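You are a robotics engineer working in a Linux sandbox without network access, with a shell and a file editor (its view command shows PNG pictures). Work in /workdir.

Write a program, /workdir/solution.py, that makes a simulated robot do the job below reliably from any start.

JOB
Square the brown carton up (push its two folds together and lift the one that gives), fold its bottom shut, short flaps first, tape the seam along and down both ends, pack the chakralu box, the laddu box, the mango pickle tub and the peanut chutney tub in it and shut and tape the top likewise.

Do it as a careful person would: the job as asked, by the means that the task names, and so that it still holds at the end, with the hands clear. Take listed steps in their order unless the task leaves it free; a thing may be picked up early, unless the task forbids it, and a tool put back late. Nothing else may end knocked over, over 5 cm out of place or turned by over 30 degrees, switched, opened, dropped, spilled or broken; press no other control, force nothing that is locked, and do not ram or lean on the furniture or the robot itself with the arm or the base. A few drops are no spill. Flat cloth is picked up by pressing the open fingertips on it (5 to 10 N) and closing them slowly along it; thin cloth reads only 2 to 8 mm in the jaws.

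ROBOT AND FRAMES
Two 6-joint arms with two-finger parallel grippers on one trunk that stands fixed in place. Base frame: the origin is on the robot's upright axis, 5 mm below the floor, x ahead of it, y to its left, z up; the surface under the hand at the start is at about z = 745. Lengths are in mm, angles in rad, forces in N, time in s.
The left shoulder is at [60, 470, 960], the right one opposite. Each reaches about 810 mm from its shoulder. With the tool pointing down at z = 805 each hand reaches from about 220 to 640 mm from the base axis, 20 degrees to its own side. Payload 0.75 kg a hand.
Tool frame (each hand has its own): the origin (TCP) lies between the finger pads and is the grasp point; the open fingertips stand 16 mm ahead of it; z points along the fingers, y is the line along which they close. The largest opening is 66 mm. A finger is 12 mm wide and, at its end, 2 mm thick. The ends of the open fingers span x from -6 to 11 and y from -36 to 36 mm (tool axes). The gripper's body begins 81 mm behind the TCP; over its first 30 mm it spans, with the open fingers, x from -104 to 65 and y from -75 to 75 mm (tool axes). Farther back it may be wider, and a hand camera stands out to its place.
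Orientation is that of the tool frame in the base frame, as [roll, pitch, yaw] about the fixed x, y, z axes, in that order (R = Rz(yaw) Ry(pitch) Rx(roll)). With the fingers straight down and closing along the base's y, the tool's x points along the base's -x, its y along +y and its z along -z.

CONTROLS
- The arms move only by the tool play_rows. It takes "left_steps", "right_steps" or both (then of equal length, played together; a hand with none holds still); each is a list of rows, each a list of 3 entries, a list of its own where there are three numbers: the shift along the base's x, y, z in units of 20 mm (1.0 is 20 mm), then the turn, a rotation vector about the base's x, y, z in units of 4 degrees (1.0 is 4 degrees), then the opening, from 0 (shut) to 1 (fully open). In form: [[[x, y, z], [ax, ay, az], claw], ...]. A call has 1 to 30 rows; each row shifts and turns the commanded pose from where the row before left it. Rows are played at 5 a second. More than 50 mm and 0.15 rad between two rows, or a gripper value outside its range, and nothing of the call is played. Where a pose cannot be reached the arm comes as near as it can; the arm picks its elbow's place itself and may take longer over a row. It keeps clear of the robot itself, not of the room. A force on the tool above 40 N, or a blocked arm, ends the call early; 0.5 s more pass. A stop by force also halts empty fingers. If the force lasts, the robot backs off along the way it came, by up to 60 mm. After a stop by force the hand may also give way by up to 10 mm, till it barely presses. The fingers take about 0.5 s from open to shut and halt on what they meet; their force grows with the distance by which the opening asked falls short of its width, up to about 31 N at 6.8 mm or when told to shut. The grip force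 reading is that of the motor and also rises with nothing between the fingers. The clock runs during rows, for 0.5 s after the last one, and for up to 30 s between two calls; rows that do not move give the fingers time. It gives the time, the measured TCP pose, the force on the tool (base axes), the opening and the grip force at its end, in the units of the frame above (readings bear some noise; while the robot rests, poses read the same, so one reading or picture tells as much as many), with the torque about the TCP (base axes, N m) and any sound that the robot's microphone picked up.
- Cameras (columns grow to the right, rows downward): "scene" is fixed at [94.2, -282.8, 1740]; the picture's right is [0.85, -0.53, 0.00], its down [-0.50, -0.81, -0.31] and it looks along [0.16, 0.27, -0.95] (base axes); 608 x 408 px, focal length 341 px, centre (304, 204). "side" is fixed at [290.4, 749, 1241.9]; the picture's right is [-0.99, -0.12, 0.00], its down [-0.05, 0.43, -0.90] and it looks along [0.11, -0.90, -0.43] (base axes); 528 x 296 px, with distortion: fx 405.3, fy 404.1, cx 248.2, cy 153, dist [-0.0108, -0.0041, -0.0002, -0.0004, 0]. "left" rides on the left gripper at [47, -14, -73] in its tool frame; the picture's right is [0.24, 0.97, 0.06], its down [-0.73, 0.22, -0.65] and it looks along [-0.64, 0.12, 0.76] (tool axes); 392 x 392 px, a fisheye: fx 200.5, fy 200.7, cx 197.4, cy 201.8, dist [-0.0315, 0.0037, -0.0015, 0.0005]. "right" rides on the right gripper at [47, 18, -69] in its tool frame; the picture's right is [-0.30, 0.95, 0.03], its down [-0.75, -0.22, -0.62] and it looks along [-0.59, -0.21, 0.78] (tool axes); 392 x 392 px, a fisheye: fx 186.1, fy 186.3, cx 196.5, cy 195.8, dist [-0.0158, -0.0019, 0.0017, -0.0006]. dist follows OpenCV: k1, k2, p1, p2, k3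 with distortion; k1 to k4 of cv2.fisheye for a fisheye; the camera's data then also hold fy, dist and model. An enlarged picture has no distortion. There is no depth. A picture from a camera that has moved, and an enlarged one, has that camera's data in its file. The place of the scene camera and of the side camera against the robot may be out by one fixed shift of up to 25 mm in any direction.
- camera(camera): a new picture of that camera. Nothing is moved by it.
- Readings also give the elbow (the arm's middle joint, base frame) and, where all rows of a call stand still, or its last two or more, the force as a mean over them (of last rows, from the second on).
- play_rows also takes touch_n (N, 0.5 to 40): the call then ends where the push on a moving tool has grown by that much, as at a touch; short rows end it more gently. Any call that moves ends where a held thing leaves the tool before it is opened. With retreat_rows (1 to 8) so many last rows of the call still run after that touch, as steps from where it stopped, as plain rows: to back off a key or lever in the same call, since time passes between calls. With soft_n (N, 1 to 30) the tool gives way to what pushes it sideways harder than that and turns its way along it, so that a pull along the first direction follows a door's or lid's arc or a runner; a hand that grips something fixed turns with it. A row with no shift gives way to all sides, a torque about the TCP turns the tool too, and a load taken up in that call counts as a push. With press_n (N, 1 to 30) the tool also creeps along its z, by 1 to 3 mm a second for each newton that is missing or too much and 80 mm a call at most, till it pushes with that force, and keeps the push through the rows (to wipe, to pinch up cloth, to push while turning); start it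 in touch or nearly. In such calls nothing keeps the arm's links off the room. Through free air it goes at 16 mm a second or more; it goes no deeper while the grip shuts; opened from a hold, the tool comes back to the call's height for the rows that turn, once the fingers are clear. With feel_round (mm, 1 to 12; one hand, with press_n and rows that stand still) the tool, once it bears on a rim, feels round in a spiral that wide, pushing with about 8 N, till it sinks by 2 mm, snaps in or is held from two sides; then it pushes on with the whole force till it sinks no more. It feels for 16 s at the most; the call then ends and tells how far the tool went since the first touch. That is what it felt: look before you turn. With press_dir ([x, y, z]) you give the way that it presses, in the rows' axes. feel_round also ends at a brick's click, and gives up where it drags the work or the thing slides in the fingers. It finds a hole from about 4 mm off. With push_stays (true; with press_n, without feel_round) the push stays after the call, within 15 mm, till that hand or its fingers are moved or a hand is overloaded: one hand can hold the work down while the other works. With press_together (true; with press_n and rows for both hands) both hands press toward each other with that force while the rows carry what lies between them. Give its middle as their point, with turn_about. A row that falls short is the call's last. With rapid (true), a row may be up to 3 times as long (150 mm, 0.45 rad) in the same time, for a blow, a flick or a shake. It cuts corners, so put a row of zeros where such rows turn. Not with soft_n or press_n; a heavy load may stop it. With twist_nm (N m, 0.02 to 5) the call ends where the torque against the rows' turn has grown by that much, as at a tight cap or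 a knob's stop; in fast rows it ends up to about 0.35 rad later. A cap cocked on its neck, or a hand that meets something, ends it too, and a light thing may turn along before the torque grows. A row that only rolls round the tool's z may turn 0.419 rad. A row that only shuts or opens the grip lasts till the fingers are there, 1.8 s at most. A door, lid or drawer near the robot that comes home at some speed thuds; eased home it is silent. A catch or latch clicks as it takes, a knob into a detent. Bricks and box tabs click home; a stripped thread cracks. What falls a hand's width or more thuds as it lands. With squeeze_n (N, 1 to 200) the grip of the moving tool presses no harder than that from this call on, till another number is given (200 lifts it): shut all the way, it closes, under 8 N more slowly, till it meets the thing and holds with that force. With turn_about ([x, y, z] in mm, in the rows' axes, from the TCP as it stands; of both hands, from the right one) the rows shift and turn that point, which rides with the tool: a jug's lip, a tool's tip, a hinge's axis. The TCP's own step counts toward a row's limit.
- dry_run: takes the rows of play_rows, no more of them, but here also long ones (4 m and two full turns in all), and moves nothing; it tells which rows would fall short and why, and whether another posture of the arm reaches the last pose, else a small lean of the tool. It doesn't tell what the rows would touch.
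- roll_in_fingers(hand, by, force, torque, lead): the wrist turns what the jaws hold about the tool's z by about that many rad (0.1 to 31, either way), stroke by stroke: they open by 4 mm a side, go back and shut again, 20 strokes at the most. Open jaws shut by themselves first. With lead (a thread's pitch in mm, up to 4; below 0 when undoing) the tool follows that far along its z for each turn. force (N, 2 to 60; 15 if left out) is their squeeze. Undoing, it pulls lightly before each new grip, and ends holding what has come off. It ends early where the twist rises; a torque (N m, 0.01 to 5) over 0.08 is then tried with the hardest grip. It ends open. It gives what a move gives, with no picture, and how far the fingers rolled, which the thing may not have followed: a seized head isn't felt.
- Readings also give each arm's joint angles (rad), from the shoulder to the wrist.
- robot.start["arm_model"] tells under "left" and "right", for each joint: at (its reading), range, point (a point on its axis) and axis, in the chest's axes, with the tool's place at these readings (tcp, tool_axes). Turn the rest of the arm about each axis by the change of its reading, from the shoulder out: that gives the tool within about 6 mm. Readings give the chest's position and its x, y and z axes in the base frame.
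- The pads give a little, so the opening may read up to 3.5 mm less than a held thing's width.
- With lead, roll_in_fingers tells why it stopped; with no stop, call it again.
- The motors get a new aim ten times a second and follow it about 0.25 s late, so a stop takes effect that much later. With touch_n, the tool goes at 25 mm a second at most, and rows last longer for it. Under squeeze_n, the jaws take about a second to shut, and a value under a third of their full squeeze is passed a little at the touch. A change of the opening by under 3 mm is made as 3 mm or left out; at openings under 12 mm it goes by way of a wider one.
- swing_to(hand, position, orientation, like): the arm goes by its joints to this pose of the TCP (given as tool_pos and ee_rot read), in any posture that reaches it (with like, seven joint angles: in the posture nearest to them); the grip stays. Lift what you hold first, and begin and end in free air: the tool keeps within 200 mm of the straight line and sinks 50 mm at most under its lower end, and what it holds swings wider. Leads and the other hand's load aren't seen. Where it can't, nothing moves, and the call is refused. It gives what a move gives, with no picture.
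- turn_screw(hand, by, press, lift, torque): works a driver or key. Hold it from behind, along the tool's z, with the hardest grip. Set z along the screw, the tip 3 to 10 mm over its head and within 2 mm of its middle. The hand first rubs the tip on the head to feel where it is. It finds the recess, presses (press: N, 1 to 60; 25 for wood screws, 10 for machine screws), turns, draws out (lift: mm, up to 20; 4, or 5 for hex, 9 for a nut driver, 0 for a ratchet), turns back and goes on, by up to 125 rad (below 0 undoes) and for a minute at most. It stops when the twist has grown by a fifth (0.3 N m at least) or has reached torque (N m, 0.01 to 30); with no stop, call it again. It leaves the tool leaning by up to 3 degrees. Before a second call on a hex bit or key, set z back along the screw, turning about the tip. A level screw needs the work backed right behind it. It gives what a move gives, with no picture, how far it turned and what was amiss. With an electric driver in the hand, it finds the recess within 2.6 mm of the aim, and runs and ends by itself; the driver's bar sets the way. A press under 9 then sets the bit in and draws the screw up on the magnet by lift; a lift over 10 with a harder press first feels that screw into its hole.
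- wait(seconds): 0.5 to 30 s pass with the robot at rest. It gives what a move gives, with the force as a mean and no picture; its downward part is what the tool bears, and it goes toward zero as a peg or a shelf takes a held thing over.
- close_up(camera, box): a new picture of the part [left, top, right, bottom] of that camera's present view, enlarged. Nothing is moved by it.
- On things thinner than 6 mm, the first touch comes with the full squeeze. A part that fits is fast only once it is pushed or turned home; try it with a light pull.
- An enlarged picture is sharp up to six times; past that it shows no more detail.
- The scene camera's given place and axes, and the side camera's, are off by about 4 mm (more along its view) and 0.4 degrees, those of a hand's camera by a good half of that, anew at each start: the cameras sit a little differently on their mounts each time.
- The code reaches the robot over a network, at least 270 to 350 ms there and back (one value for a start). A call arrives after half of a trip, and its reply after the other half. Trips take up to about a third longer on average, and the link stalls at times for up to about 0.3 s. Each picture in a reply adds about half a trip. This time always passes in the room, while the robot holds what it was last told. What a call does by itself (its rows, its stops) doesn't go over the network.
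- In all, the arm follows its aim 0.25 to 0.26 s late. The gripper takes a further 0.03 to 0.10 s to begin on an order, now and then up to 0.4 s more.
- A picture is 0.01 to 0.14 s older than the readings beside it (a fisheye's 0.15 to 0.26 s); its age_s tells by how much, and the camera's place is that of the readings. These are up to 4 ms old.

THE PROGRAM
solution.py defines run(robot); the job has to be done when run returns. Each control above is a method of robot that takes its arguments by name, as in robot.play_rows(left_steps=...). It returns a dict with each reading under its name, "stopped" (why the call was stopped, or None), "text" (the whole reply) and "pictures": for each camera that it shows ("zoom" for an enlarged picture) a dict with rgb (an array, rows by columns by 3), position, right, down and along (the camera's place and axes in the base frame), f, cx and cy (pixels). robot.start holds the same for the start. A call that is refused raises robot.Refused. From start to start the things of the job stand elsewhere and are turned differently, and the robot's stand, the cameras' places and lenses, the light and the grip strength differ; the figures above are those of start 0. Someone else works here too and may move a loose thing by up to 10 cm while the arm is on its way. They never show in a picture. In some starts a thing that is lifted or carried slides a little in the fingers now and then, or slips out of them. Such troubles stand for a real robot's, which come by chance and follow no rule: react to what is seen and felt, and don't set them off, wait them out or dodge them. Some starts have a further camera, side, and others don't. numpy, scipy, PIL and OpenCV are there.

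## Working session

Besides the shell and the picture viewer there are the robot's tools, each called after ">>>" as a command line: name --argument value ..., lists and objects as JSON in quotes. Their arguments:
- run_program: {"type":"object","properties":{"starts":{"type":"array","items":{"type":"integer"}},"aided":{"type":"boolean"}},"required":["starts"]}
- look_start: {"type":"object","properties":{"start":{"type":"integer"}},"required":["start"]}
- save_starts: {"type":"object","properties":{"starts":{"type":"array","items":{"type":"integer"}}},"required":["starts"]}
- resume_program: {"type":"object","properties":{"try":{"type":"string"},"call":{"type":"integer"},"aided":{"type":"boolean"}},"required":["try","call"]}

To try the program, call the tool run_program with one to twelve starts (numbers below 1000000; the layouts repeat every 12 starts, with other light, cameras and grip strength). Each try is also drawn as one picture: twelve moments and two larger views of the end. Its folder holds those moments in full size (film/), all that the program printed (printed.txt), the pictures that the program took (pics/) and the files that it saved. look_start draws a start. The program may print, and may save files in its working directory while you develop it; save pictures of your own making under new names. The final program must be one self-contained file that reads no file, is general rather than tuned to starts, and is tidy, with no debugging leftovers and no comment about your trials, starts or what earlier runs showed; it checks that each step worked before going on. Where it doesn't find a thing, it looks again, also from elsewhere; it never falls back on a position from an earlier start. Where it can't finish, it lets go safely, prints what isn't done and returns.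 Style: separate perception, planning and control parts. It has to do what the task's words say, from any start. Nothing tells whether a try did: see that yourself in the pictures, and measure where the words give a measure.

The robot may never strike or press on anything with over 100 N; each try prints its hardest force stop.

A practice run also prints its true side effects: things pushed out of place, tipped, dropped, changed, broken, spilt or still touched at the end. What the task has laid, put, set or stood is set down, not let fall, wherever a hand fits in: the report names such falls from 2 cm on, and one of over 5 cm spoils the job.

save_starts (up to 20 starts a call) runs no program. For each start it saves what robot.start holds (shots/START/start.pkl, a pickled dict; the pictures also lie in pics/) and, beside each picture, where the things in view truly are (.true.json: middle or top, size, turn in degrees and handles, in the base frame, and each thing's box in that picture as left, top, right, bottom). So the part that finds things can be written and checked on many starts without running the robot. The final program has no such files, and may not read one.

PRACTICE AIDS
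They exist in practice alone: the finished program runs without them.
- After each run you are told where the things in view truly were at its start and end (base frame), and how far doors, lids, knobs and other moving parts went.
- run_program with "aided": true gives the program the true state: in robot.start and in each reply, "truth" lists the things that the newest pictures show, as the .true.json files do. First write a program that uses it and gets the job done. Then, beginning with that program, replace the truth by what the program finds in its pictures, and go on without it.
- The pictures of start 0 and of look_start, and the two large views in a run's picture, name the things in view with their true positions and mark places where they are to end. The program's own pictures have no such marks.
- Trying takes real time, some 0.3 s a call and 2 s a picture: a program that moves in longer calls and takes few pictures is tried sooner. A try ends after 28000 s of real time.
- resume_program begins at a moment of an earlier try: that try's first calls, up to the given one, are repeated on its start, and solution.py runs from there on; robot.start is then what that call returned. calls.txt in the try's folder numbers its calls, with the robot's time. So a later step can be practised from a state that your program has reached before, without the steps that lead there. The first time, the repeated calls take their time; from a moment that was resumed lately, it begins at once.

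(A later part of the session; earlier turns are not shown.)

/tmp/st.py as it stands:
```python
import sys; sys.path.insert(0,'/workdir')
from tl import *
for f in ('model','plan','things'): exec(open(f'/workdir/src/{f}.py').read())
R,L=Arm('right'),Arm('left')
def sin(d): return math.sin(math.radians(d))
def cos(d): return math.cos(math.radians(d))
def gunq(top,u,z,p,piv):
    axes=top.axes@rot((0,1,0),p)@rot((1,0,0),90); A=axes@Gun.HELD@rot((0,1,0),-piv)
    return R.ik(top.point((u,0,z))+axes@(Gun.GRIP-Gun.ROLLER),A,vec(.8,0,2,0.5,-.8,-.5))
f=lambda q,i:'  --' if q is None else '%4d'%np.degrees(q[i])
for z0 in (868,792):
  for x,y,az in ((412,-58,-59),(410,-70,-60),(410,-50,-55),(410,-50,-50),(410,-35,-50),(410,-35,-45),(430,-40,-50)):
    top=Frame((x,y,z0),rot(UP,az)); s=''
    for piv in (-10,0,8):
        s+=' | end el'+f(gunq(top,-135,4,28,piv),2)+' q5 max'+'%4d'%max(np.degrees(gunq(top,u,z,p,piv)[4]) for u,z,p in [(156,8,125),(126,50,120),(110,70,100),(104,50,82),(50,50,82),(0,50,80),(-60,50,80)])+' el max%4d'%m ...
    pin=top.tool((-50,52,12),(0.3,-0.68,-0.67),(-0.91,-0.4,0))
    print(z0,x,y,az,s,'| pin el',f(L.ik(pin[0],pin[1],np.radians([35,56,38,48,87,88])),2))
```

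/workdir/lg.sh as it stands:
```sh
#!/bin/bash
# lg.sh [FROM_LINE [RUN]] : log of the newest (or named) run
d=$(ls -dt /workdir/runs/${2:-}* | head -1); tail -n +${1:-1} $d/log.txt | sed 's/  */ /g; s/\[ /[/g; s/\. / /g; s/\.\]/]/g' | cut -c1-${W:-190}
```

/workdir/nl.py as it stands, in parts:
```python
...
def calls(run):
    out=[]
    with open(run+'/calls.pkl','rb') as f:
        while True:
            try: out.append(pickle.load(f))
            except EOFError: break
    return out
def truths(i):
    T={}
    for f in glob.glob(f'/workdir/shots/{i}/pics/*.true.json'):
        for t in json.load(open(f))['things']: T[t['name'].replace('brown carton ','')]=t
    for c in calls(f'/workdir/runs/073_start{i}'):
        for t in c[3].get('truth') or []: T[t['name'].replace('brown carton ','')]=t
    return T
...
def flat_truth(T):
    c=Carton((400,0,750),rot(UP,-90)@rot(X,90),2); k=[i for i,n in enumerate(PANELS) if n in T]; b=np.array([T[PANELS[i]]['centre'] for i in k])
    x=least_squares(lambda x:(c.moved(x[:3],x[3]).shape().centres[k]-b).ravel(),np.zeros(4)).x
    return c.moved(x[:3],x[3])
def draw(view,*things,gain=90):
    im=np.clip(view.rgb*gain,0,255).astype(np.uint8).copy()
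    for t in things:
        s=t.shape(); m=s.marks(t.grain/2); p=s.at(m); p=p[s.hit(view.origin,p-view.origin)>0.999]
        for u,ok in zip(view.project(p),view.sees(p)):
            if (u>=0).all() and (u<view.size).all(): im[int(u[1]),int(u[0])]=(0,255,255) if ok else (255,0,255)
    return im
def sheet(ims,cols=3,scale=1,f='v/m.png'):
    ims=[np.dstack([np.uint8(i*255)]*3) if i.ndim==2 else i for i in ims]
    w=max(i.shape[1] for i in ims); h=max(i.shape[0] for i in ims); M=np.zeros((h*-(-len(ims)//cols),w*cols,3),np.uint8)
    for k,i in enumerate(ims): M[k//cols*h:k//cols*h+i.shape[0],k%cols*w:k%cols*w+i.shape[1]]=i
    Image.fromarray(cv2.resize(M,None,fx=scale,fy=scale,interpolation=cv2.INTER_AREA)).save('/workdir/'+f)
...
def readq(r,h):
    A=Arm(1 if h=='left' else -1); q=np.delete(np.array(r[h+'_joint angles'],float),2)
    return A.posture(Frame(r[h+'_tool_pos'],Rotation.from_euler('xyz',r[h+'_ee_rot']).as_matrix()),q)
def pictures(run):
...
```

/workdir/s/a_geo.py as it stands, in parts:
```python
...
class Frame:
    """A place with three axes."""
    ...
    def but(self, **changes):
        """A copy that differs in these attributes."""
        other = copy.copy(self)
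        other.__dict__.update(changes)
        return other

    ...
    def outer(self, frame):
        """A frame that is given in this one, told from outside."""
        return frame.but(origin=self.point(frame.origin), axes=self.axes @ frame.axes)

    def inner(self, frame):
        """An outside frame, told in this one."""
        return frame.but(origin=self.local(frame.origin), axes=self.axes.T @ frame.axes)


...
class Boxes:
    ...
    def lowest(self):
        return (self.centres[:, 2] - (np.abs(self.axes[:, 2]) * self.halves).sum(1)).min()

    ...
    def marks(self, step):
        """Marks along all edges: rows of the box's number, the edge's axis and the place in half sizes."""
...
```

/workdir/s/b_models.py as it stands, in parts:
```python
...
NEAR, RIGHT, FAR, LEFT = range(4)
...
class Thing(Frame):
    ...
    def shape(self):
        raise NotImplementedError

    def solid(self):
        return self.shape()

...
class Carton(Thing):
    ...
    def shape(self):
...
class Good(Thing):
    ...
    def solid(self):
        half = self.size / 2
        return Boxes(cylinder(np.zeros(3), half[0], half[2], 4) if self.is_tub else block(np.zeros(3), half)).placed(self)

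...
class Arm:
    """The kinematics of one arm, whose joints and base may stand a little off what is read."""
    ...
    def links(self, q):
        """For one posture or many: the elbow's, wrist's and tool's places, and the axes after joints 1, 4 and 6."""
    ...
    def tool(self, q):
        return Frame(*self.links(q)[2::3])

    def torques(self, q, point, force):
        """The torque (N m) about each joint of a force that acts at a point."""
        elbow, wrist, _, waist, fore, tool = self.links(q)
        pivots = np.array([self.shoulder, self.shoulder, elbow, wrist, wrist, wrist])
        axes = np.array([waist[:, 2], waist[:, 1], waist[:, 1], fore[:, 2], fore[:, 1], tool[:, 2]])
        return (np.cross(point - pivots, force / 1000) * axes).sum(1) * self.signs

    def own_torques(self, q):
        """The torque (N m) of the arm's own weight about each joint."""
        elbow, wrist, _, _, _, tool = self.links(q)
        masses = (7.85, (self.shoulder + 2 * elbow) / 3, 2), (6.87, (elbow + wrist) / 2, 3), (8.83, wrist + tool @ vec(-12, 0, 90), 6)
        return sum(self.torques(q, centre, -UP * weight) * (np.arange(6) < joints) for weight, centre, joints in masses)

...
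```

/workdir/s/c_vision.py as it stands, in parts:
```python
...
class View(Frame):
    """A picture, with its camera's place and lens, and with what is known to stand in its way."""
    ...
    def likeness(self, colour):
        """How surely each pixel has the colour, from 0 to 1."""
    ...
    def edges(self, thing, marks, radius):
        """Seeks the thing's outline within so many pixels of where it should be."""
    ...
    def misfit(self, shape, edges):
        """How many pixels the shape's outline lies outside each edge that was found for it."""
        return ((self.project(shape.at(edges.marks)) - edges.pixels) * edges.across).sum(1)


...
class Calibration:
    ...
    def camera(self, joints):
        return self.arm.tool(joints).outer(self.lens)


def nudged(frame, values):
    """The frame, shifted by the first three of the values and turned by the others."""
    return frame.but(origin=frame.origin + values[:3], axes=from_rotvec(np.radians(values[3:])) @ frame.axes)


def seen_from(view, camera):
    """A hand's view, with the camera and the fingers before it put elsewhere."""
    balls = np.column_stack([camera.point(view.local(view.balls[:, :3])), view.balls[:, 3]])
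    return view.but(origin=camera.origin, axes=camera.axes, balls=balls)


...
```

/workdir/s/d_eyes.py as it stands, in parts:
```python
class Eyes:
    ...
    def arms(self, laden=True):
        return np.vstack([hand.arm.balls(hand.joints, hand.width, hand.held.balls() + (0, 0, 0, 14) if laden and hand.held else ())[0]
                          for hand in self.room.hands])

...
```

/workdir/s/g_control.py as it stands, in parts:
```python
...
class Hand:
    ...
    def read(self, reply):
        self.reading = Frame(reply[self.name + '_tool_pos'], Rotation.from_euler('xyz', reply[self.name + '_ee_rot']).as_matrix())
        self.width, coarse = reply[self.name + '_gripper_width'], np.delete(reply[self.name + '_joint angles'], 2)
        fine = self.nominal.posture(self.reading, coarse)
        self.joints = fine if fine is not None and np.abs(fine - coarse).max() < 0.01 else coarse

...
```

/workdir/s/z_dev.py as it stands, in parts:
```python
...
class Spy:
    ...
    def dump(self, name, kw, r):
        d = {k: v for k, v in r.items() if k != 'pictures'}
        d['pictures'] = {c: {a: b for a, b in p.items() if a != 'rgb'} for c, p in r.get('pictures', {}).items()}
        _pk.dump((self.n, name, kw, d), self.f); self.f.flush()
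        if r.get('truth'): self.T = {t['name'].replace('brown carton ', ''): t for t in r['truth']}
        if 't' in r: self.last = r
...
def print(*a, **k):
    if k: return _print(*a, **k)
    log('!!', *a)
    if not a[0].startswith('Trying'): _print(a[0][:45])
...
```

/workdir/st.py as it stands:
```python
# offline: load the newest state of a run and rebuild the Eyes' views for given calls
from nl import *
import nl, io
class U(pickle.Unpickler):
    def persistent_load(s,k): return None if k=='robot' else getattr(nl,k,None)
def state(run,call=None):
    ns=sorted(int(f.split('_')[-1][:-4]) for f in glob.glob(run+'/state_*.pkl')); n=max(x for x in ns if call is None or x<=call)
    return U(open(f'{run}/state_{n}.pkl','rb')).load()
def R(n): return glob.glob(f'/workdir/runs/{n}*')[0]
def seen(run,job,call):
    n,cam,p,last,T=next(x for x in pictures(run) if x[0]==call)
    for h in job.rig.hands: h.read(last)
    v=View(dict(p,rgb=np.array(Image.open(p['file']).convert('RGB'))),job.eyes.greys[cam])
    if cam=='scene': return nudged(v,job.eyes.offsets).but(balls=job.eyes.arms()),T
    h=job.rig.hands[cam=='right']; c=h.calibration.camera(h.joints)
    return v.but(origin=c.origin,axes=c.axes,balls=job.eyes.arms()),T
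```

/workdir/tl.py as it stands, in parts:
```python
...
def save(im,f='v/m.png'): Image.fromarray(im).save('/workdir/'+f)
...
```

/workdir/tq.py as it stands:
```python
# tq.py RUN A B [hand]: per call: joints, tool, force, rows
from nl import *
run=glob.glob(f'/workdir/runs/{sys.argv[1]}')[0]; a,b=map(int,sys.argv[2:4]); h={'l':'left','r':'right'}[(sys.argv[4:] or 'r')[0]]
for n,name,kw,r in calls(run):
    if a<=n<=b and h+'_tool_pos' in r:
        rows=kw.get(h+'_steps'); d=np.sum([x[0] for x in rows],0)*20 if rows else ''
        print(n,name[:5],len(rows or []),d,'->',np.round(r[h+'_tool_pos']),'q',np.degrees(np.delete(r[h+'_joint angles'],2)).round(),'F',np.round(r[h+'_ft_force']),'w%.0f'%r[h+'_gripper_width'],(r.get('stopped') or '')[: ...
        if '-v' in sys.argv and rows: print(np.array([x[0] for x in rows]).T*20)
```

```bash
cd /workdir; for s in 4 5 6 7 9 8; do echo S$s; ./lg.sh 1 085_start$s | awk '/== square/{f=1} /== fold/{f=0} f' | grep -E " level | squeeze | lift l.* r | raise | hold | bend | leave r.*sk|see carton|!!" | sed -E 's/w[0-9]+ //g; s/ tip -?0//; s/\[[-0-9, ]*\]$//; s/^#[0-9]+ //; s/ roll 90//g; s/Trying to square the carton up: //; s/\[\[.*\]\]//' | cut -c1-100 | head -${N:-9}; done
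```

```text
S4
level l [0.1 0.1 -0.7] F9 r [-0.5 0.5 -0.7] F13 | c [411 -18 745] -73 90 sk 2 
squeeze l [26.8 0.5 22.1] F7 r [-31 -4.4 7.8] F7 | c [415 -30 745] -73 90 sk 2 
lift l [10.8 1.4 9.5] F10 r [-12.7 -1.9 3.9] F7 | c [415 -30 745] -73 90 sk 2 
raise l [3.8 2.3 6.6] F16 r [0.3 0.2 -0.1] F13 | c [428 -64 744] -72 90 sk 2 
hold r [-0.9 1 1.4] F6 | c [428 -64 744] -72 90 sk 2 
bend r [1.5 1.4 1.1] F16 | c [424 -57 745] -72 90 sk 2 
leave r [0.6 1.2 -0.6] F6 | c [424 -57 745] -72 90 sk 2 
see carton [420.7 -58.8 743.8] -71.9 skew 3 [203, 203] r40
!! the carton has sprung back.
S5
level l [-1 -0.4 -1.1] F12 r [-0.6 0.9 0.2] F11 | c [479 9 744] -81 90 sk 2 
squeeze l [25.3 -2 17.4] F6 r [-34.7 -5.4 14.9] F5 | c [481 -5 744] -80 90 sk 2 
lift l [11.7 0.2 7.7] F12 r [-14.7 -4.8 5.5] F7 | c [481 -5 744] -80 90 sk 2 
raise l [1.2 4.4 6.8] F15 r [1.5 -0.2 0.3] F14 | c [492 -43 744] -79 90 sk 2 
hold r [0.7 -0.8 -1.3] F5 | c [492 -43 744] -79 90 sk 2 
bend r [0.8 -0.7 -0.2] F18 | c [490 -40 744] -79 90 sk 2 
leave r [1.6 0.6 3.7] F6 | c [490 -40 744] -79 90 sk 2 
see carton [491.6 -39.5 746.8] -78.4 skew 3 [202, 202] r40
!! the carton has sprung back.
S6
!! stopped in row 15 (right hand): the force on the tool passed its limit at 40 N (the readings are 
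level l [-0.1 3 -1 ] F2 r [0.4 0.6 -0.2] F9 | c [423 -1 751] -113 90 sk 2 
squeeze l [-1.2 -1 -0.6] F25 r [-7.1 2.3 2.3] F21 | c [425 1 753] -112 90 tip 1 sk 2 
lift l [-11.5 1.1 -0.8] F21 r [-0.6 4.4 1.1] F19 | c [431 8 789] -113 90 tip 12 sk 2 
!! the folds did not part.
!! stopped in row 15 (right hand): the force on the tool passed its limit at 44 N (the readings are 
level l [0.5 1.7 -0.3] F10 r [-0.3 -0.4 0.3] F10 | c [423 -5 751] -113 90 sk 2 
squeeze l [37.3 -6.6 6.3] F4 r [-25.1 1 21 ] F6 | c [412 -36 751] -110 90 tip -1 sk 2 
lift l [16.4 -1.6 3.2] F4 r [-8.7 1.8 8.7] F7 | c [412 -36 750] -110 90 sk 2 
S7
level l [-1 -0.2 -0.8] F9 r [0.4 0 -0.6] F10 | c [347 6 745] -84 90 sk 2 
squeeze l [22.7 2.1 16.3] F6 r [-20.5 -2.6 11.5] F8 | c [349 -9 745] -84 90 sk 2 
lift l [9.8 1.8 6.7] F7 r [-8.4 -1.7 5.1] F8 | c [349 -9 745] -84 90 sk 2 
raise l [4.5 3.9 6.5] F15 r [1.7 -1.1 0 ] F11 | c [358 -50 745] -84 90 sk 2 
hold r [-0.5 0.1 0.8] F5 | c [358 -50 745] -84 90 sk 2 
bend r [0.6 -1.3 0 ] F15 | c [356 -44 745] -83 90 sk 2 
leave r [1.5 -1 -0.9] F8 | c [356 -44 745] -83 90 sk 2 
see carton [355.9 -46.9 746.6] -83.3 skew 3 [203, 203] r40
!! the carton has sprung back.
S9
level l [0.6 0.8 -0.5] F7 r [-0.3 1.2 -0.1] F9 | c [339 -17 741] -89 90 sk 2 
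squeeze l [21.3 0.5 16.5] F8 r [-19.6 0.4 13.1] F6 | c [340 -30 741] -89 90 sk 2 
lift l [10.3 0.4 8.2] F5 r [-9 -0.5 6.5] F7 | c [340 -30 741] -89 90 sk 2 
raise l [1.2 2.3 6.6] F16 r [2.7 -0.7 0 ] F9 | c [345 -68 741] -88 90 sk 2 
hold r [0.3 -0.5 -0.4] F6 | c [345 -69 741] -88 90 sk 2 
bend r [1.1 -0.1 0.4] F11 | c [344 -62 741] -88 90 sk 2 
leave r [1 0.1 1.1] F7 | c [344 -62 741] -88 90 sk 2 
see carton [350.8 -62.6 743.4] -87.3 skew 5 [297, 298] r40
!! the carton has sprung back.
S8
level l [-0.6 0.4 -0.4] F10 r [0.2 -0.1 -0.8] F10 | c [403 -35 737] -87 90 sk 2 
squeeze l [2.8 3.9 4.1] F26 r [-0.4 2.3 0.9] F25 | c [406 -35 741] -88 90 tip -1 sk 5 
lift l [2 2.9 3.1] F15 r [-3.9 1.5 7.3] F8 | c [404 -26 782] -88 90 tip -1 sk 39 
raise l [-2.6 0.8 -1.6] F12 r [2.9 0.9 0.5] F13 | c [403 -26 809] -88 90 sk 83 
hold r [-6.6 0.7 19.1] F29 | c [402 -21 810] -87 90 sk 87 
bend r [-0.6 5 18.5] F25 | c [405 43 788] -88 90 sk 135 
leave r [1.3 -0.6 -1.1] F8 | c [402 -30 822] -88 90 tip 11 sk 106 
see carton NOT FOUND [9, 206] r40
see carton NOT FOUND [47, 205] r150
```

```bash
cd /workdir; for s in 4 5 7 23; do echo S$s; ./lg.sh 1 085_start$s | awk '/== square/{f=1} /== fold/{f=0} f' | grep -E " feel | squeeze | hold .*sk [3-9]|see carton.*skew [5-9][0-9]" | sed -E 's/w[0-9]+ //g; s/ tip -?0//; s/\[[-0-9, ]*\]$//;  s/ roll 90//g; s/\[\[.*\]\]//; s/\| c \[[^]]*\] -?[0-9]+ 90//' | cut -c1-100 ; done; cat x/sq1.py | head -30; ls runs/085_start7/state*
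```

```text
S4
#149 feel l [-2 -2.4 1.5] F32 r [0.6 -0.3 5.7] F28  sk 2 
#154 squeeze l [26.8 0.5 22.1] F7 r [-31 -4.4 7.8] F7  sk 2 
#190 feel l [-2.2 -2.3 1.7] F24 r [0.3 -0.9 6.3] F34  sk 2 
#195 squeeze l [5.5 1 4.5] F23 r [2.3 -1 3.7] F25  tip -1 sk 6 
#198 hold r [-2.3 3.2 19.8] F23  sk 84 
#206 see carton [418.2 -44.5 814.4] -71.7 skew 88 [190, 203] r40
S5
#154 feel l [-2.4 -4 0.5] F26 r [-0 -1.2 3.2] F24  sk 2 
#159 squeeze l [25.3 -2 17.4] F6 r [-34.7 -5.4 14.9] F5  sk 2 
#181 feel l [-1.1 -3.2 0.8] F22 r [-1.4 -0.9 3.9] F24  sk 2 
#186 squeeze l [4.1 5 7.8] F23 r [-0.2 1.8 7.1] F22  tip -1 sk 9 
#189 hold r [-2.7 4.1 18.3] F21  sk 85 
#198 see carton [493.9 -20.3 817.9] -78.3 skew 88 [204, 205] r40
S7
#153 feel l [-3.9 -3.3 0.2] F25 r [0.9 -2.1 2.8] F31  sk 2 
#158 squeeze l [22.7 2.1 16.3] F6 r [-20.5 -2.6 11.5] F8  sk 2 
#178 feel l [-2.7 -1.9 0.6] F21 r [-0.2 -2.4 3.5] F35  sk 2 
#183 squeeze l [23.3 1.2 20.3] F5 r [-20.6 -2.8 10.7] F7  sk 2 
#218 feel l [-3 -2.1 0.9] F26 r [0.4 -0.6 3.7] F36  sk 2 
#223 squeeze l [23 -0 22.2] F6 r [-20.2 -4.2 7.9] F8  sk 2 
#259 feel l [-2.8 -2.2 1 ] F29 r [0.5 -1.3 3.8] F34  sk 2 
#264 squeeze l [3.8 5.2 4.6] F26 r [0.5 3.8 5.8] F26  tip -1 sk 7 
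#267 hold r [-3.4 2.9 18.4] F29  sk 86 
#275 see carton [372.1 -98.6 817.4] -82.0 skew 88 [202, 203] r40
S23
#160 feel l [-1.3 -2.8 0.7] F21 r [-0.7 -2.1 2.6] F24  sk 2 
#165 squeeze l [3.6 4.7 4.1] F29 r [1 3.3 4.6] F24  tip -1 sk 7 
#168 hold r [-4.7 0.8 18.7] F24  sk 86 
#176 see carton [466.5 -6.9 820.3] -79.1 skew 88 [202, 203] r40
def _square(self):
    rig = self.rig
    def plan(v, drift):
        wall = station(*self.carton.point(-WIDTH / 2 * vec(cos(self.carton.skew), sin(self.carton.skew), 0))[:2], self.carton.yaw).moved(UP * self.room.table)
        return [self.room.choose(hand, wall, squaring, [-hand.side], [self.carton.skew], [v], [drift], (-1, 1), touching=('carton', 'table')) for hand in self.rig.hands]
    def tipof(way): return way.frame.local(way.hand.tool.point(Pose.TIP))
    ways = self.approach(lambda: best_of(plan, itertools.product((-15, 15, -40, 40), (60, 30, 0))))
    rig.perform(ways, 'feel', 30)
    for way in ways: way.frame = way.frame.moved(UP * np.clip(tipof(way)[2], -4, 4))
    rig.perform(ways, 'hover', 40)
    def tip(way, u, z, F=0, Fz=0):
        p = way.phases['level'][0]; t = p.point(Pose.TIP); p = p.moved(vec(u - t[0], 0, z - t[2]))
        return p.but(push=(Pose.TIP, vec(-way.hand.side * F, 0, Fz) @ p.axes))
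    def tr():
        t = true_thing('carton', self.carton); return t, ways[0].frame.local(t.point(-WIDTH / 2 * vec(cos(t.skew), sin(t.skew), 0)))
    u0 = tr()[1][0]
    for zl, zr in ((1, 4), (1, 10), (4, 7), (1, 8.5), (1, 5.5), (2.5, 7), (1, 7)):
        du = tr()[1][0] - u0
        for w, u, z in zip(ways, (-110 + du, 260 + du), (zl, zr)):
            e = -w.hand.side
            w.phases['hover'] = [tip(w, u + 14 * e, z + 10), tip(w, u + 14 * e, z)]; w.phases['lev'] = [tip(w, u + 5 * e, z)]; w.uz = u + 1.5 * e, z
        rig.trace({w.hand: w.poses('hover') for w in ways}, 40); rig.arrive(ways, 'lev', 20, within=0.6)
        log('TRY', zl, zr)
        for F in (4, 12, 18, 24, 28, 31):
            rig.trace({w.hand: [w.frame.outer(tip(w, w.uz[0], w.uz[1] + (4 if F > 4 and w.hand.side < 0 else 0), F, -1.0 * (F > 4 and w.hand.side < 0)))] * 4 for w in ways}, 20)
            t, o = tr(); r = D['spy'].last
            log(F, *[x for w in ways for x in (tipof(w), r[w.hand.name + '_ft_force'] @ w.frame.axes)], 'sk %.1f tip %.1f' % (t.skew, math.degrees(math.asin(t.axes[2, 0]))), o)
            if t.skew > 3.5 or max(np.linalg.norm(r[h + '_ft_force']) for h in ('left', 'right')) > 36: break
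        rig.trace({w.hand: [w.frame.outer(tip(w, w.uz[0] - w.hand.side * k, w.uz[1])) for k in (0, 12)] for w in ways}, 20)
        log('after', tr()[0].skew)
runs/085_start7/state_0.pkl
runs/085_start7/state_121.pkl
runs/085_start7/state_133.pkl
runs/085_start7/state_275.pkl
runs/085_start7/state_324.pkl
runs/085_start7/state_345.pkl
runs/085_start7/state_369.pkl
runs/085_start7/state_413.pkl
```

```bash
cd /workdir; for s in 0 1 2 3 4 5 6 7 8 9 10 23; do echo S$s $(tr -d '\n' < runs/085_start$s/log.txt | grep -oP '\[\d+, \d+\] \[[^]]*\] table [\d.]+' | head -1 | sed 's/  */ /g') | python3 -c "
import sys,re; t=sys.stdin.read(); v=re.findall(r'-?\d+\.?\d*',t); print(v[0],v[1:3],'sc',*v[3:6],'L',*v[9:15],'|',*v[15:18],'|',*v[20:23],' R',*v[26:32],'|',*v[32:35],'|',*v[37:40])"; done; ./lg.sh 1 085_start10 | sed -n '/== square/,$p' | sed -n 2,9p | cut -c1-150;  ./lg.sh 1 085_start2 | grep -B2 -A2 "tape gun NOT" | sed -n 1,5p | cut -c1-150
```

```text
0 ['3911', '4006'] sc -18.3 21.4 -9.5 L -0.2 0.4 0.4 2.1 -2.1 9.5 | -2. 1.7 -8. | -1.3 2.9 1.3  R -0.9 -0.1 -0.4 3.1 1.5 3. | 3.2 -2.5 8.5 | 4.3 2. -2.6
1 ['4040', '4106'] sc -17.3 12.5 -13.2 L 0.1 -0.3 0.4 0.1 -0.1 -3.2 | -0.7 0.8 -6.8 | -3.8 0.3 4.9  R -0.5 0.6 -0. 2. 0.3 -1.8 | 1.9 -1.6 7.9 | -1.5 3.4 0.6
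2 ['3987', '4009'] sc -26.4 7.9 -24.7 L -0.1 0.1 0.6 1.6 -0.1 -1.7 | 2.9 1. -6.7 | -3.2 5.1 6.  R 0.1 0.1 0.5 0.2 -0.2 4.6 | -1.3 -1.3 8. | 1.6 3.1 -5.4
3 ['4114', '4207'] sc -11.6 5.5 -10.2 L -0.2 -0.5 0. 1. -0.7 0.2 | -2.1 -0.1 -4. | 1.4 -0.6 2.3  R -0.7 -0.2 -0.2 1.4 0.8 -2.3 | 2.6 -0.3 4.7 | 0.2 4.2 -2.8
4 ['4039', '4071'] sc -17.6 -8.4 -9.3 L 0. 0.5 0.1 0. 1.6 -0.7 | 2.6 0.2 -3.2 | 3.5 -2.6 -3.9  R 0.2 0.1 0.5 -0.1 0.2 1. | -1.1 0.4 3.9 | -2.2 3.3 1.7
5 ['3646', '3660'] sc -17. 10.7 -14.9 L 0.8 0.1 -0.2 -2.6 0.1 1.3 | -1.5 -1.4 -3.7 | 1.2 0.3 4.1  R 0.3 -0.1 0.4 -0.3 -0.2 2.9 | 2.4 0.9 4.5 | 1.2 2.7 0.1
6 ['4210', '4220'] sc -0.1 10.3 -10.1 L 0.3 0.1 -0.3 -0.1 0.9 3.5 | 0.4 -1.1 -3.9 | -1.7 1.7 -1.5  R 0.6 0.1 -0.5 -2.2 1.1 -1.2 | -1. 0.3 4.3 | 0.6 4.1 -1.1
7 ['4236', '4277'] sc -12.7 -11.8 -10.9 L 0.3 -0.3 0.2 -0.5 0.4 -3.6 | 2.7 -1.7 -2.6 | -0.1 -0.4 2.7  R 0.7 0.1 -0.1 -3. 0.5 -1.7 | -2.1 2.7 3.3 | -1.9 2.8 0.6
8 ['3959', '4049'] sc 4.8 -12.2 8.1 L -0.8 0.4 -0.3 1.3 1.3 -1.1 | 2.4 1.2 6.2 | 1. -1.5 7.9  R -0.2 0.2 0.3 1.7 -3. 0.6 | -3. -1.1 -6. | 0.7 0.8 3.1
9 ['4376', '4412'] sc 5.1 15.2 -13.9 L 0.2 -0.3 0.4 -1.6 -1.4 -4. | 0.4 -1. -4.2 | -1.3 0.7 2.3  R -0.3 -0. -0. 2.1 -2.5 -0.7 | -1.1 -0.1 5.2 | -3.3 -0.7 2.8
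10 ['3944', '4078'] sc -22.5 15.9 -20. L 1. 0.5 -0.2 -1.5 1.2 -3.8 | -1.5 -1.6 -9.6 | 1.6 -1. -2.6  R 0.7 0.1 0.1 -1.8 3.4 -2.6 | 3. 1.1 10.8 | -0.2 2.8 1.
23 ['3725', '3755'] sc -20.5 -6.6 -7.8 L 0.1 -0.1 -0.1 0.1 -1.2 -3.5 | 0.6 0.5 -1.8 | 2.1 0.3 -2.2  R -0.1 -0.1 -0.2 0.6 -1. 1.3 | 0.7 0.3 2.2 | -0.8 2. -1.2
#137 at ['over', 'reach', 'lift'] r {'carton': 8} 0.35
#139 see peanut [426.3 -311.3 753.8] -56.0 | err [-3.7 -4.3 -3.2] -0.0 tilt 0 [70, 70] r20
#140 over r [-0.7 1 -0.8] F4 w66
#141 reach r [-1.1 -0.9 -0.9] F4 w66
#143 !! Trying to square the carton up: the jaws missed the peanut chutney tub.
#153 at ['over', 'reach', 'lift'] r {'carton': 4} 0.35
#155 see peanut [425.7 -311 753.8] -55.9 | err [-3.3 -4 -3.2] -0.0 tilt 0 [80, 80] r20
#156 over r [-0.9 -1 0.2] F5 w66
```

```bash
cd /workdir; ./lg.sh 1 085_start8 | sed -n '/leave r.*sk 106/,$p' | sed -n 1,16p | cut -c1-170
```

```text
#173 leave r [1.3 -0.6 -1.1] F8 w0 | c [402 -30 822] -88 90 tip 11 sk 106 [0, 0, 0, 0]
#174 play_rows heard: thud
#175 see carton NOT FOUND [9, 206] r40
#176 see carton NOT FOUND [47, 205] r150
#182 see carton [335.9 -608.1 810.3] -141.9 roll 90 skew 101 | err [48.1 -58.2 -118.6] 3.6 roll 125 tip 17 skew 110 [[12, -2, 0, 1], [1, 0, 0, -1]] [62, 88] r260
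#183 see carton NOT FOUND [59, 101] r40
#184 see carton [338.4 -609.7 809.8] -142.7 roll 90 skew 103 | err [51.1 -58 -118.9] 3.6 roll 126 tip 17 skew 110 [[13, -2, 0, 1], [1, 0, 0, -1]] [64, 92] r150
#184 == fold the bottom's short flaps t 392.0 wall 417 cpu 51
#184 !! Trying to fold the bottom's short flaps: the right hand has no room or reach for clasping.
#189 moved_things ['mango pickle tub']
#190 see mango pickle tub NOT FOUND [0, 64] r40
#191 see mango pickle tub NOT FOUND [0, 38] r150
#197 see mango pickle tub NOT FOUND [0, 31] r260
#198 play_rows stopped in row 4 (right hand): the force on the tool passed its limit at 54 N (the readings are from after the stop); the commanded pose is now the measure
#198 !! Trying to fold the bottom's short flaps: stopped in row 4 (right hand): the force on the tool passed its limit at 54 N (the readings are from after the stop); the
#204 moved_things ['carton', 'mango pickle tub']
```

```bash
cd /workdir
cat > c1.py <<'E'
# per view: true camera pose (6 dof fit against the true carton) with information matrix
from st import *
out={}
for s in sys.argv[1:]:
    s=int(s); run=f'/workdir/runs/085_start{s}'; ns=sorted(int(f.split('_')[-1][:-4]) for f in glob.glob(run+'/state_*.pkl')); job=state(run,ns[1])[0]
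    true=flat_truth(truths(s%12)); est=job.carton; views={'left':[],'right':[]}
    for n,cam,p,last,T in pictures(run):
        if n>ns[1] or cam=='scene': continue
        for h in job.rig.hands: h.read(last)
        h=job.rig.hands[cam=='right']; c=true.outer(est.inner(h.calibration.camera(h.joints)))
        v=View(dict(p,rgb=np.array(Image.open(p['file']).convert('RGB'))),job.eyes.greys[cam]); c0=h.calibration.camera(h.joints)
        v=seen_from(v.but(origin=c0.origin,axes=c0.axes,balls=job.eyes.arms()),c)
        sh=true.shape(); e=v.edges(true,sh.marks(6),3)
        r=least_squares(lambda x:nudged(v,x).misfit(sh,e),np.zeros(6),loss='soft_l1',f_scale=0.3)
        c=nudged(Frame(c.origin,c.axes),r.x); views[cam].append((h.joints,c.origin,c.axes,r.jac.T@r.jac,r.x,np.median(np.abs(r.fun)),np.mean(r.fun)))
    out[s]=dict(views=views,mounts={h.name:(h.calibration.mount.origin,h.calibration.mount.axes) for h in job.rig.hands},table=true.solid().lowest(),skew=est.skew)
    print(s,'skew %.1f'%est.skew,*[(np.std([v[4] for v in vs],0).round(2),np.mean([v[5:] for v in vs],0).round(2).tolist()) for vs in views.values()])
    pickle.dump(out[s],open(f'v/cal{s}.pkl','wb'))
E
(python3 c1.py 0 1 2 3 4 5 & python3 c1.py 6 7 8 9 10 23; wait) 2>&1 | sed 's/array//g; s/  */ /g'
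```

```text
6 skew 2.8 (([1.7, 4. , 6. , 0.9, 0.4, 0.1]), [0.1, -0.0]) (([1. , 1.4, 0.9, 0.2, 0.2, 0.2]), [0.11, 0.0])
7 skew 3.1 (([1. , 1.7, 1.3, 0.3, 0.2, 0.1]), [0.11, 0.0]) (([1.7, 2.3, 1.9, 0.3, 0.3, 0.2]), [0.13, -0.0])
8 skew -0.0 (([1.5, 2.2, 1.6, 0.3, 0.2, 0.2]), [0.12, -0.0]) (([2.2, 1.5, 1.9, 0.2, 0.3, 0.2]), [0.1, -0.01])
9 skew 3.6 (([1.7, 1.4, 2. , 0.2, 0.3, 0.2]), [0.12, -0.01]) (([1.6, 2.6, 2.1, 0.3, 0.2, 0.2]), [0.13, -0.0])
10 skew 6.1 (([2. , 1.1, 2.2, 0.2, 0.4, 0.1]), [0.07, -0.01]) (([1.3, 2.2, 5.1, 0.2, 0.2, 0.2]), [0.1, 0.01])
23 skew 2.6 (([0.9, 1.1, 0.8, 0.2, 0.2, 0.1]), [0.1, -0.01]) (([1.7, 1.9, 1.1, 0.3, 0.3, 0.1]), [0.09, -0.01])
0 skew 5.0 (([1.2, 1.2, 1.8, 0.2, 0.2, 0.2]), [0.1, -0.0]) (([3.2, 1.3, 5.2, 0.4, 0.7, 0.2]), [0.13, 0.0])
1 skew 3.9 (([1.3, 1.3, 2. , 0.2, 0.3, 0.3]), [0.14, -0.01]) (([1.9, 3. , 2.1, 0.2, 0.3, 0.2]), [0.12, 0.0])
2 skew 4.8 (([2. , 1. , 2.1, 0.2, 0.5, 0.1]), [0.08, -0.01]) (([1.3, 1.8, 3.2, 0.2, 0.1, 0.1]), [0.11, -0.0])
3 skew 3.1 (([0.7, 1.1, 0.6, 0.1, 0.1, 0.1]), [0.09, -0.02]) (([2.2, 1.7, 1.4, 0.3, 0.3, 0.2]), [0.1, -0.0])
4 skew 3.7 (([1.5, 2. , 1.1, 0.3, 0.2, 0.2]), [0.1, -0.0]) (([1.6, 1.5, 1.4, 0.2, 0.2, 0.2]), [0.07, -0.01])
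5 skew 3.3 (([ 8.2, 2.7, 13.9, 0.5, 2.2, 0.1]), [0.08, -0.0]) (([0.8, 1.7, 1.4, 0.2, 0.1, 0.2]), [0.11, 0.0])
```

```bash
cd /workdir; python3 tq.py 085_start10 141 143 r | cut -c1-150; ./lg.sh 1 085_start2 | grep "see tape" | sed -n 2,6p | cut -c1-150; echo S7; ./lg.sh 1 085_start7 | sed -n '/== tape/,$p' | sed -n 1,14p | cut -c1-140; echo S23;  ./lg.sh 1 085_start23 | sed -n '/== tape/,$p' | sed -n '/held gun/,$p' | sed -n 1,19p | sed -E 's/\| c \[[^]]*\]//' | cut -c1-120
```

```text
141 play_ 5 [ -0.3   0.7 -36. ] -> [ 429. -304.  767.] q [ 23.  29. 111.   6.  37. -11.] F [-1. -0.  4.] w66  
142 play_ 3 [0. 0. 0.] -> [ 429. -303.  766.] q [ 23.  29. 111.   5.  37. -11.] F [-0. -1.  1.] w50  
143 wait 0  -> [ 429. -303.  766.] q [ 23.  29. 111.   5.  37. -11.] F [-1. -0.  3.] w50  
#134 see tape [487.5 -432.6 770.7] -3.2 | err [5.5 -0.6 -0.3] -0.2 tilt 0 [186, 199] r40
#293 see tape [488.8 -432.3 770.7] -3.1 | err [6.8 -0.3 -0.3] -0.1 tilt 0 [97, 101] r20
#305 see tape [490.3 -431.5 770.7] -18.1 | err [6.3 -0.5 -0.3] -0.1 tilt 0 [162, 186] r40
#310 see tape [488.9 -430.4 770.7] -18.2 | err [4.9 0.6 -0.3] -0.2 tilt 0 [128, 142] r20
S7
#369 == tape the bottom t 983.8 wall 747 cpu 27
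#371 at ['over', 'reach', 'lift'] r {'table': 5} 0.11
#373 see tape [365.1 -560.5 767.9] 34.4 | err [-2.9 -2.5 0.9] -1.6 tilt 0 [90, 132] r20
#374 over r [-1 0.4 -0.5] F6 w46
#375 reach r [-1 0.5 1.8] F10 w46
#379 lift r [-1.9 0.5 -0.6] F18 w20
#379 !! Trying to tape the bottom: there is no free way for the right arm.
#388 ready r [-0.3 1.4 -1.4] F8 w46
#390 see tape [371.5 -561.7 767.9] 34.0 | err [2.5 -3.7 0.9] 0.0 tilt 0 [115, 146] r40
#393 at ['over', 'reach', 'lift'] r {'table': 5} 0.12
#395 see tape [367 -560.6 767.9] 33.0 | err [-2 -2.6 0.9] -1.0 tilt 0 [94, 135] r20
#396 over r [0.1 0.5 -1.1] F5 w46
#397 reach r [0.3 -0.7 1.4] F15 w45
#398 play_rows stopped in row 1 (right hand): the force on the tool passed its limit at 40 N (the readings are from after the stop); the com
S23
#328 held gun [2.4 -1.2 -6.1 -0.3 -1.5 -0.3] [[80, 134]]
#328 roller err [2.7 2.1 0.4]
#329 play_rows heard: rip, rip
#329 right end r [-6.2 3.6 9.7] F9 w20 roller [118.6 -4.2 57.6]  -56 0 tip 0 sk 90 [90, 90, 90, 90]
#333 play_rows heard: rip
#334 play_rows heard: rip, rip, rip
#334 first half r [1.4 1.5 0.2] F11 w20 roller [46 -2.1 64.5]  -56 0 tip 0 sk 90 [90, 90, 90, 90]
#336 give way l [11.4 -3.7 45.4] F36 w0  -56 0 tip 0 sk 90 [90, 90, 90, 90]
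#337 play_rows heard: rip, rip, rip
#338 play_rows heard: rip, rip, rip
#338 second half r [-4.6 1.4 -18 ] F10 w20 roller [-129.6 -9 48 ]  -56 0 tip 0 sk 90 [90, 90, 90, 90]
#341 play_rows heard: rip, rip
#341 left end r [9.4 5.9 -7.9] F7 w21 roller [-130 -6.6 -4.4]  -56 0 tip -0 sk 90 [90, 90, 90, 90]
#342 play_rows stopped in row 8 (right hand): the force on the tool passed its limit at 40 N (the readings are from afte
#342 cut r [-95.2 3.6 -218.6] F10 w21 roller [-147 -9.1 -28.1]  -56 0 tip -0 sk 90 [90, 90, 90, 90]
#342 !! Trying to tape the bottom: stopped in row 8 (right hand): the force on the tool passed its limit at 40 N (the re
#350 play_rows stopped in row 6 (right hand): the force on the tool passed its limit at 40 N (the readings are from afte
#350 !! Trying to tape the bottom: stopped in row 6 (right hand): the force on the tool passed its limit at 40 N (the re
#355 play_rows stopped in row 7 (right hand): the arm was blocked; the commanded pose is now the measured one
```

```bash
cd /workdir; python3 tq.py 085_start23 338 360 r | cut -c1-140 | grep -v "play_ 0"; echo S7; python3 tq.py 085_start7 396 412 r | cut -c1-140| grep -v "play_ 0"; ./lg.sh 1 '085_start2/../085_start2' 2>/dev/null | head -0; grep -E "tape" runs/085_start2/log.txt | sed -n 2,6p | sed 's/  */ /g' | cut -c1-130; cat pv.py
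```

```text
338 play_ 23 [-46.6  68.3   6.2] -> [ 359.   60. 1116.] q [ 72.  21.  93.  56. -45. -60.] F [ -4. -10.  -3.] w20  rip, rip, rip
339 play_ 22 [-46.6  67.2  -7.7] -> [ 316.  126. 1106.] q [ 78.  31.  79.  62. -48. -86.] F [ -3. -14.  -4.] w20  
340 play_ 22 [-36.3  55.6 -49.8] -> [ 278.  181. 1055.] q [  83.   43.   67.   65.  -49. -113.] F [ -1. -17.  -2.] w20  
341 play_ 22 [ 14.2   5.5 -67.4] -> [277. 193. 996.] q [  83.   50.   64.   65.  -51. -120.] F [-3.  6.  1.] w21  rip, rip
342 play_ 17 [ -0.  -35.5 137.1] -> [275. 192. 988.] q [  83.   50.   66.   65.  -50. -112.] F [-1. -9. -3.] w21 stopped in row 8 ( 
344 swing 0  -> [275. 192. 988.] q [  83.   50.   66.   65.  -50. -112.] F [-0. -9. -3.] w21  
345 play_ 3 [-0.5 12.2 23.8] -> [ 274.  202. 1018.] q [  83.   50.   61.   65.  -50. -115.] F [ -2. -19.  -2.] w21  
346 play_ 1 [-2.  10.4  0.9] -> [ 273.  213. 1017.] q [  84.   52.   56.   67.  -49. -118.] F [ -2. -20.  -2.] w21  
347 swing 0  -> [274. 214. 995.] q [  84.   54.   56.   68.  -49. -118.] F [ -3. -16.  -1.] w21  
350 play_ 19 [-78.1 -10.4 172.3] -> [251. 216. 970.] q [  85.   54.   61.   62.  -48. -118.] F [ -1. -15.  -2.] w21 stopped in row 6 ( 
352 swing 0  -> [251. 216. 970.] q [  85.   54.   61.   62.  -48. -118.] F [ -1. -16.  -2.] w21  
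353 play_ 2 [ 0.7 -1.5 56.3] -> [252. 219. 978.] q [  85.   54.   60.   61.  -48. -119.] F [  1.   8. -14.] w21  
354 swing 0  -> [252. 217. 973.] q [  85.   54.   61.   61.  -48. -118.] F [  2.  22. -11.] w21  
355 play_ 15 [ -8.   13.4 198.4] -> [241. 253. 990.] q [  82.   54.   57.   46.  -33. -118.] F [ 2.  4. -0.] w21 stopped in row 7 ( 
357 swing 0  -> [241. 253. 990.] q [  82.   54.   57.   46.  -33. -118.] F [ 1.  5. -0.] w21  
358 play_ 2 [ 0.9 -3.2 68. ] -> [ 241.  255. 1000.] q [  82.   54.   56.   46.  -33. -119.] F [  1.   9. -14.] w21  
359 swing 0  -> [ 241.  255. 1000.] q [  82.   54.   56.   45.  -33. -117.] F [  3.  24. -11.] w21  
360 play_ 19 [ 199.5 -183.3  142.9] -> [256. 250. 975.] q [  80.   54.   59.   41.  -30. -118.] F [ -3. -15.  -1.] w21 stopped in row 5 ( 
S7
396 play_ 4 [-11.9   3.6 -32.8] -> [ 332. -602.  802.] q [-23.  15. 127.  -6.  44. 133.] F [ 2. -1.  4.] w46  
397 play_ 7 [ -0.9   0.2 -49.7] -> [ 332. -604.  754.] q [-23.  23. 128.  -8.  34. 135.] F [ 2.  0. 15.] w45  
398 play_ 3 [0. 0. 0.] -> [ 332. -603.  754.] q [-23.  23. 128.  -8.  34. 136.] F [-1.  0.  5.] w20 stopped in row 1 ( 
400 swing 0  -> [ 332. -603.  754.] q [-23.  23. 128.  -8.  34. 136.] F [-0.  0.  6.] w20  
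401 play_ 7 [ 9.  -2.3 71.7] -> [ 334. -603.  815.] q [-23.  13. 126.  -6.  46. 133.] F [ -1.  -0. -12.] w20  
402 swing 0  -> [ 335. -602.  815.] q [-23.  13. 126.  -6.  46. 132.] F [ 6. -4. -7.] w20  
403 play_ 24 [-157.3   64.   176.9] -> [ 237. -560. 1003.] q [-29. -40. 136.   2.  70.  32.] F [ 0.  2. -1.] w23 stopped in row 21  
405 swing 0  -> [ 239. -560. 1004.] q [-29. -40. 136.   2.  70.  33.] F [ 6.  5. -1.] w21  
406 play_ 1 [-0.9  0.3  2.7] -> [ 239. -560. 1004.] q [-29. -40. 136.   2.  70.  33.] F [10.  0. -3.] w21  
407 swing 0  -> [ 240. -560. 1004.] q [-29. -40. 136.   3.  70.  33.] F [12. -4.  2.] w21  
408 play_ 7 [-53.   17.3  -2.7] -> [ 228. -545. 1023.] q [-29. -47. 136.   4.  72.  22.] F [5. 3. 2.] w23 stopped in row 6 ( 
410 swing 0  -> [ 230. -546. 1022.] q [-29. -47. 136.   5.  72.  23.] F [ 5.  4. -1.] w20  
411 play_ 1 [-1.4 -0.5  2. ] -> [ 230. -546. 1022.] q [-29. -47. 136.   5.  72.  24.] F [ 6.  0. -1.] w20  
412 swing 0  -> [ 230. -545. 1022.] q [-29. -47. 136.   5.  72.  24.] F [10. -2.  1.] w20  
#125 see tape [ 422.3 -458.4 766.4] 74.6 | err [ 3.3 -7.4 -3.6] 0.6 tilt 0 [131, 167] r40
#148 see tape gun NOT FOUND [63, 129] r20
#150 see tape [ 422.3 -458.4 766.4] 74.6 | err [ 3.3 -7.4 -3.6] 0.6 tilt 0 [130, 167] r40
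#154 see tape gun NOT FOUND [75, 143] r20
#156 see tape [ 422.3 -458.4 766.4] 74.6 | err [ 3.3 -7.4 -3.6] 0.6 tilt 0 [129, 167] r40
# pv.py RUN scale cols calls... : sheet of the program's pictures (d suffix: draw things of the latest state)
from st import *
run=R(sys.argv[1]); P={p[0]:p for p in pictures(run)}
sheet([np.array(Image.open(P[int(n)][2]['file']).convert('RGB')) for n in sys.argv[4:]],int(sys.argv[3]),float(sys.argv[2]))
```

```bash
cd /workdir; python3 - <<'E'
from st import *
run='runs/085_start2'; job=state(run,148)[0]
v,T=seen(run,job,148); g=job.things['tape gun']
ims=[draw(v,g),v.likeness('warm')]
fs=sorted(glob.glob('runs/085_start23/film/*')); print([os.path.basename(f) for f in fs][-4:])
for f in fs[-2:]:
    im=np.array(Image.open(f).convert('RGB')); ims.append(cv2.resize(im,None,fx=560/im.shape[1],fy=560/im.shape[1]))
sheet(ims,2,0.9)
E
```

```text
['08_590s.png', '09_736s.png', '10_864s.png', '11_997s.png']
```

View /workdir/v/m.png

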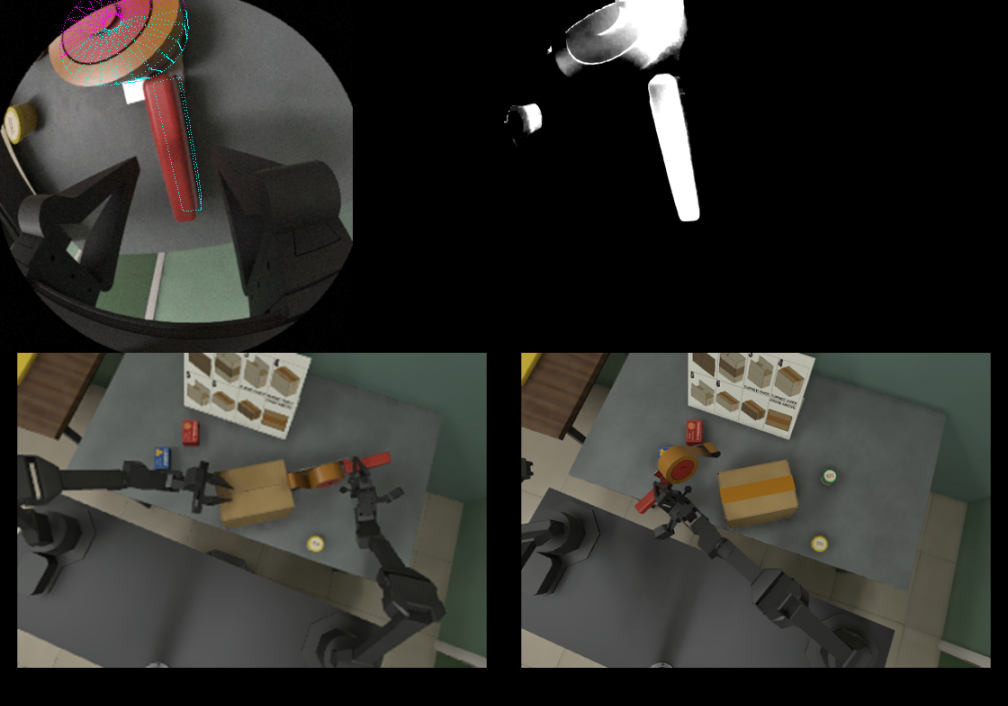

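```bash
cd /workdir; python3 - <<'E'
from st import *
A=Arm(-1)
for run,ns in (('085_start23',(338,340,341,342,345,347,350,353,354,355,358,359)),('082_start11',range(0))):
  for n,name,kw,r in calls('runs/'+run):
    if n in ns:
        q=readq(r,'right'); e,w,t,waist,fore,tool=A.links(q)
        ax=np.array([waist[:, 2], waist[:, 1], waist[:, 1], fore[:, 2], fore[:, 1], tool[:, 2]])
        print(n,'%.0f'%r['t'],A.torques(q,t,np.array(r['right_ft_force']))+ax@r['right_moment']*A.signs,'own',A.own_torques(q)[1:3],e.round(),w.round())
C=calls('runs/085_start23'); print([l for l in C[353][3]['text'].split('\n') if not l.startswith(('left_','right_','chest'))])
E
ls runs/085_start23/film.png runs/085_start23/pics | tail -3; python3 -c "
from PIL import Image; im=Image.open('/workdir/runs/085_start23/film.png'); print(im.size); w,h=im.size; im.crop((0,int(h*0.6),w,h)).resize((1100,int(1100*h*.4/w))).save('/workdir/v/m.png')"
```

```text
338 910 [-0.8 -0.2  2.1  0.9 -0.5  0.3] own [7.4 4. ] [ 111. -317. 1220.] [ 197.  -56. 1100.]
340 920 [-3.1 -0.4  2.2  1.3 -1.9  0.3] own [9.2 4.1] [  90. -226. 1141.] [ 124.   54. 1039.]
341 926 [ 3.5 -1.2 -1.7 -0.   1.1  1. ] own [9.6 4. ] [  90. -205. 1109.] [122.  68. 987.]
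342 928 [-1.2  1.2  1.9  0.9 -0.9  0.2] own [9.5 4. ] [  90. -205. 1110.] [121.  65. 983.]
345 933 [-3.1  0.2  2.4  1.3 -2.5  0.3] own [9.7 4.1] [  90. -205. 1109.] [ 121.   74. 1003.]
347 935 [-1.7 -0.2  1.6  0.9 -2.1  0.2] own [9.9 4.1] [  90. -194. 1089.] [120.  86. 987.]
350 946 [-2.   0.9  2.4  1.1 -1.4  0.3] own [9.8 4. ] [  84. -194. 1089.] [107.  77. 962.]
353 949 [0.9 9.9 4.9 1.6 2.5 0.5] own [9.8 4. ] [  85. -194. 1089.] [109.  80. 968.]
354 950 [3.1 7.5 1.8 0.3 3.7 0.3] own [9.8 4. ] [  85. -194. 1089.] [109.  78. 964.]
355 954 [-0.4  0.5 -0.2  0.3  0.4  0.3] own [10.   4.2] [  99. -195. 1089.] [138.  82. 980.]
358 957 [ 1.  10.6  5.5  1.1  2.4  0.4] own [10.   4.2] [  99. -195. 1089.] [138.  84. 987.]
359 958 [2.2 8.8 2.7 0.5 3.2 0.4] own [10.   4.2] [  99. -195. 1089.] [138.  84. 985.]
['t: 949.4', "right joints allow a turn about the tool's z of: [5.061, -0.873]", 'stops so far: 2, the hardest at 40 N']
379_zoom.png
380_zoom.json
380_zoom.png
(1280, 1000)
```

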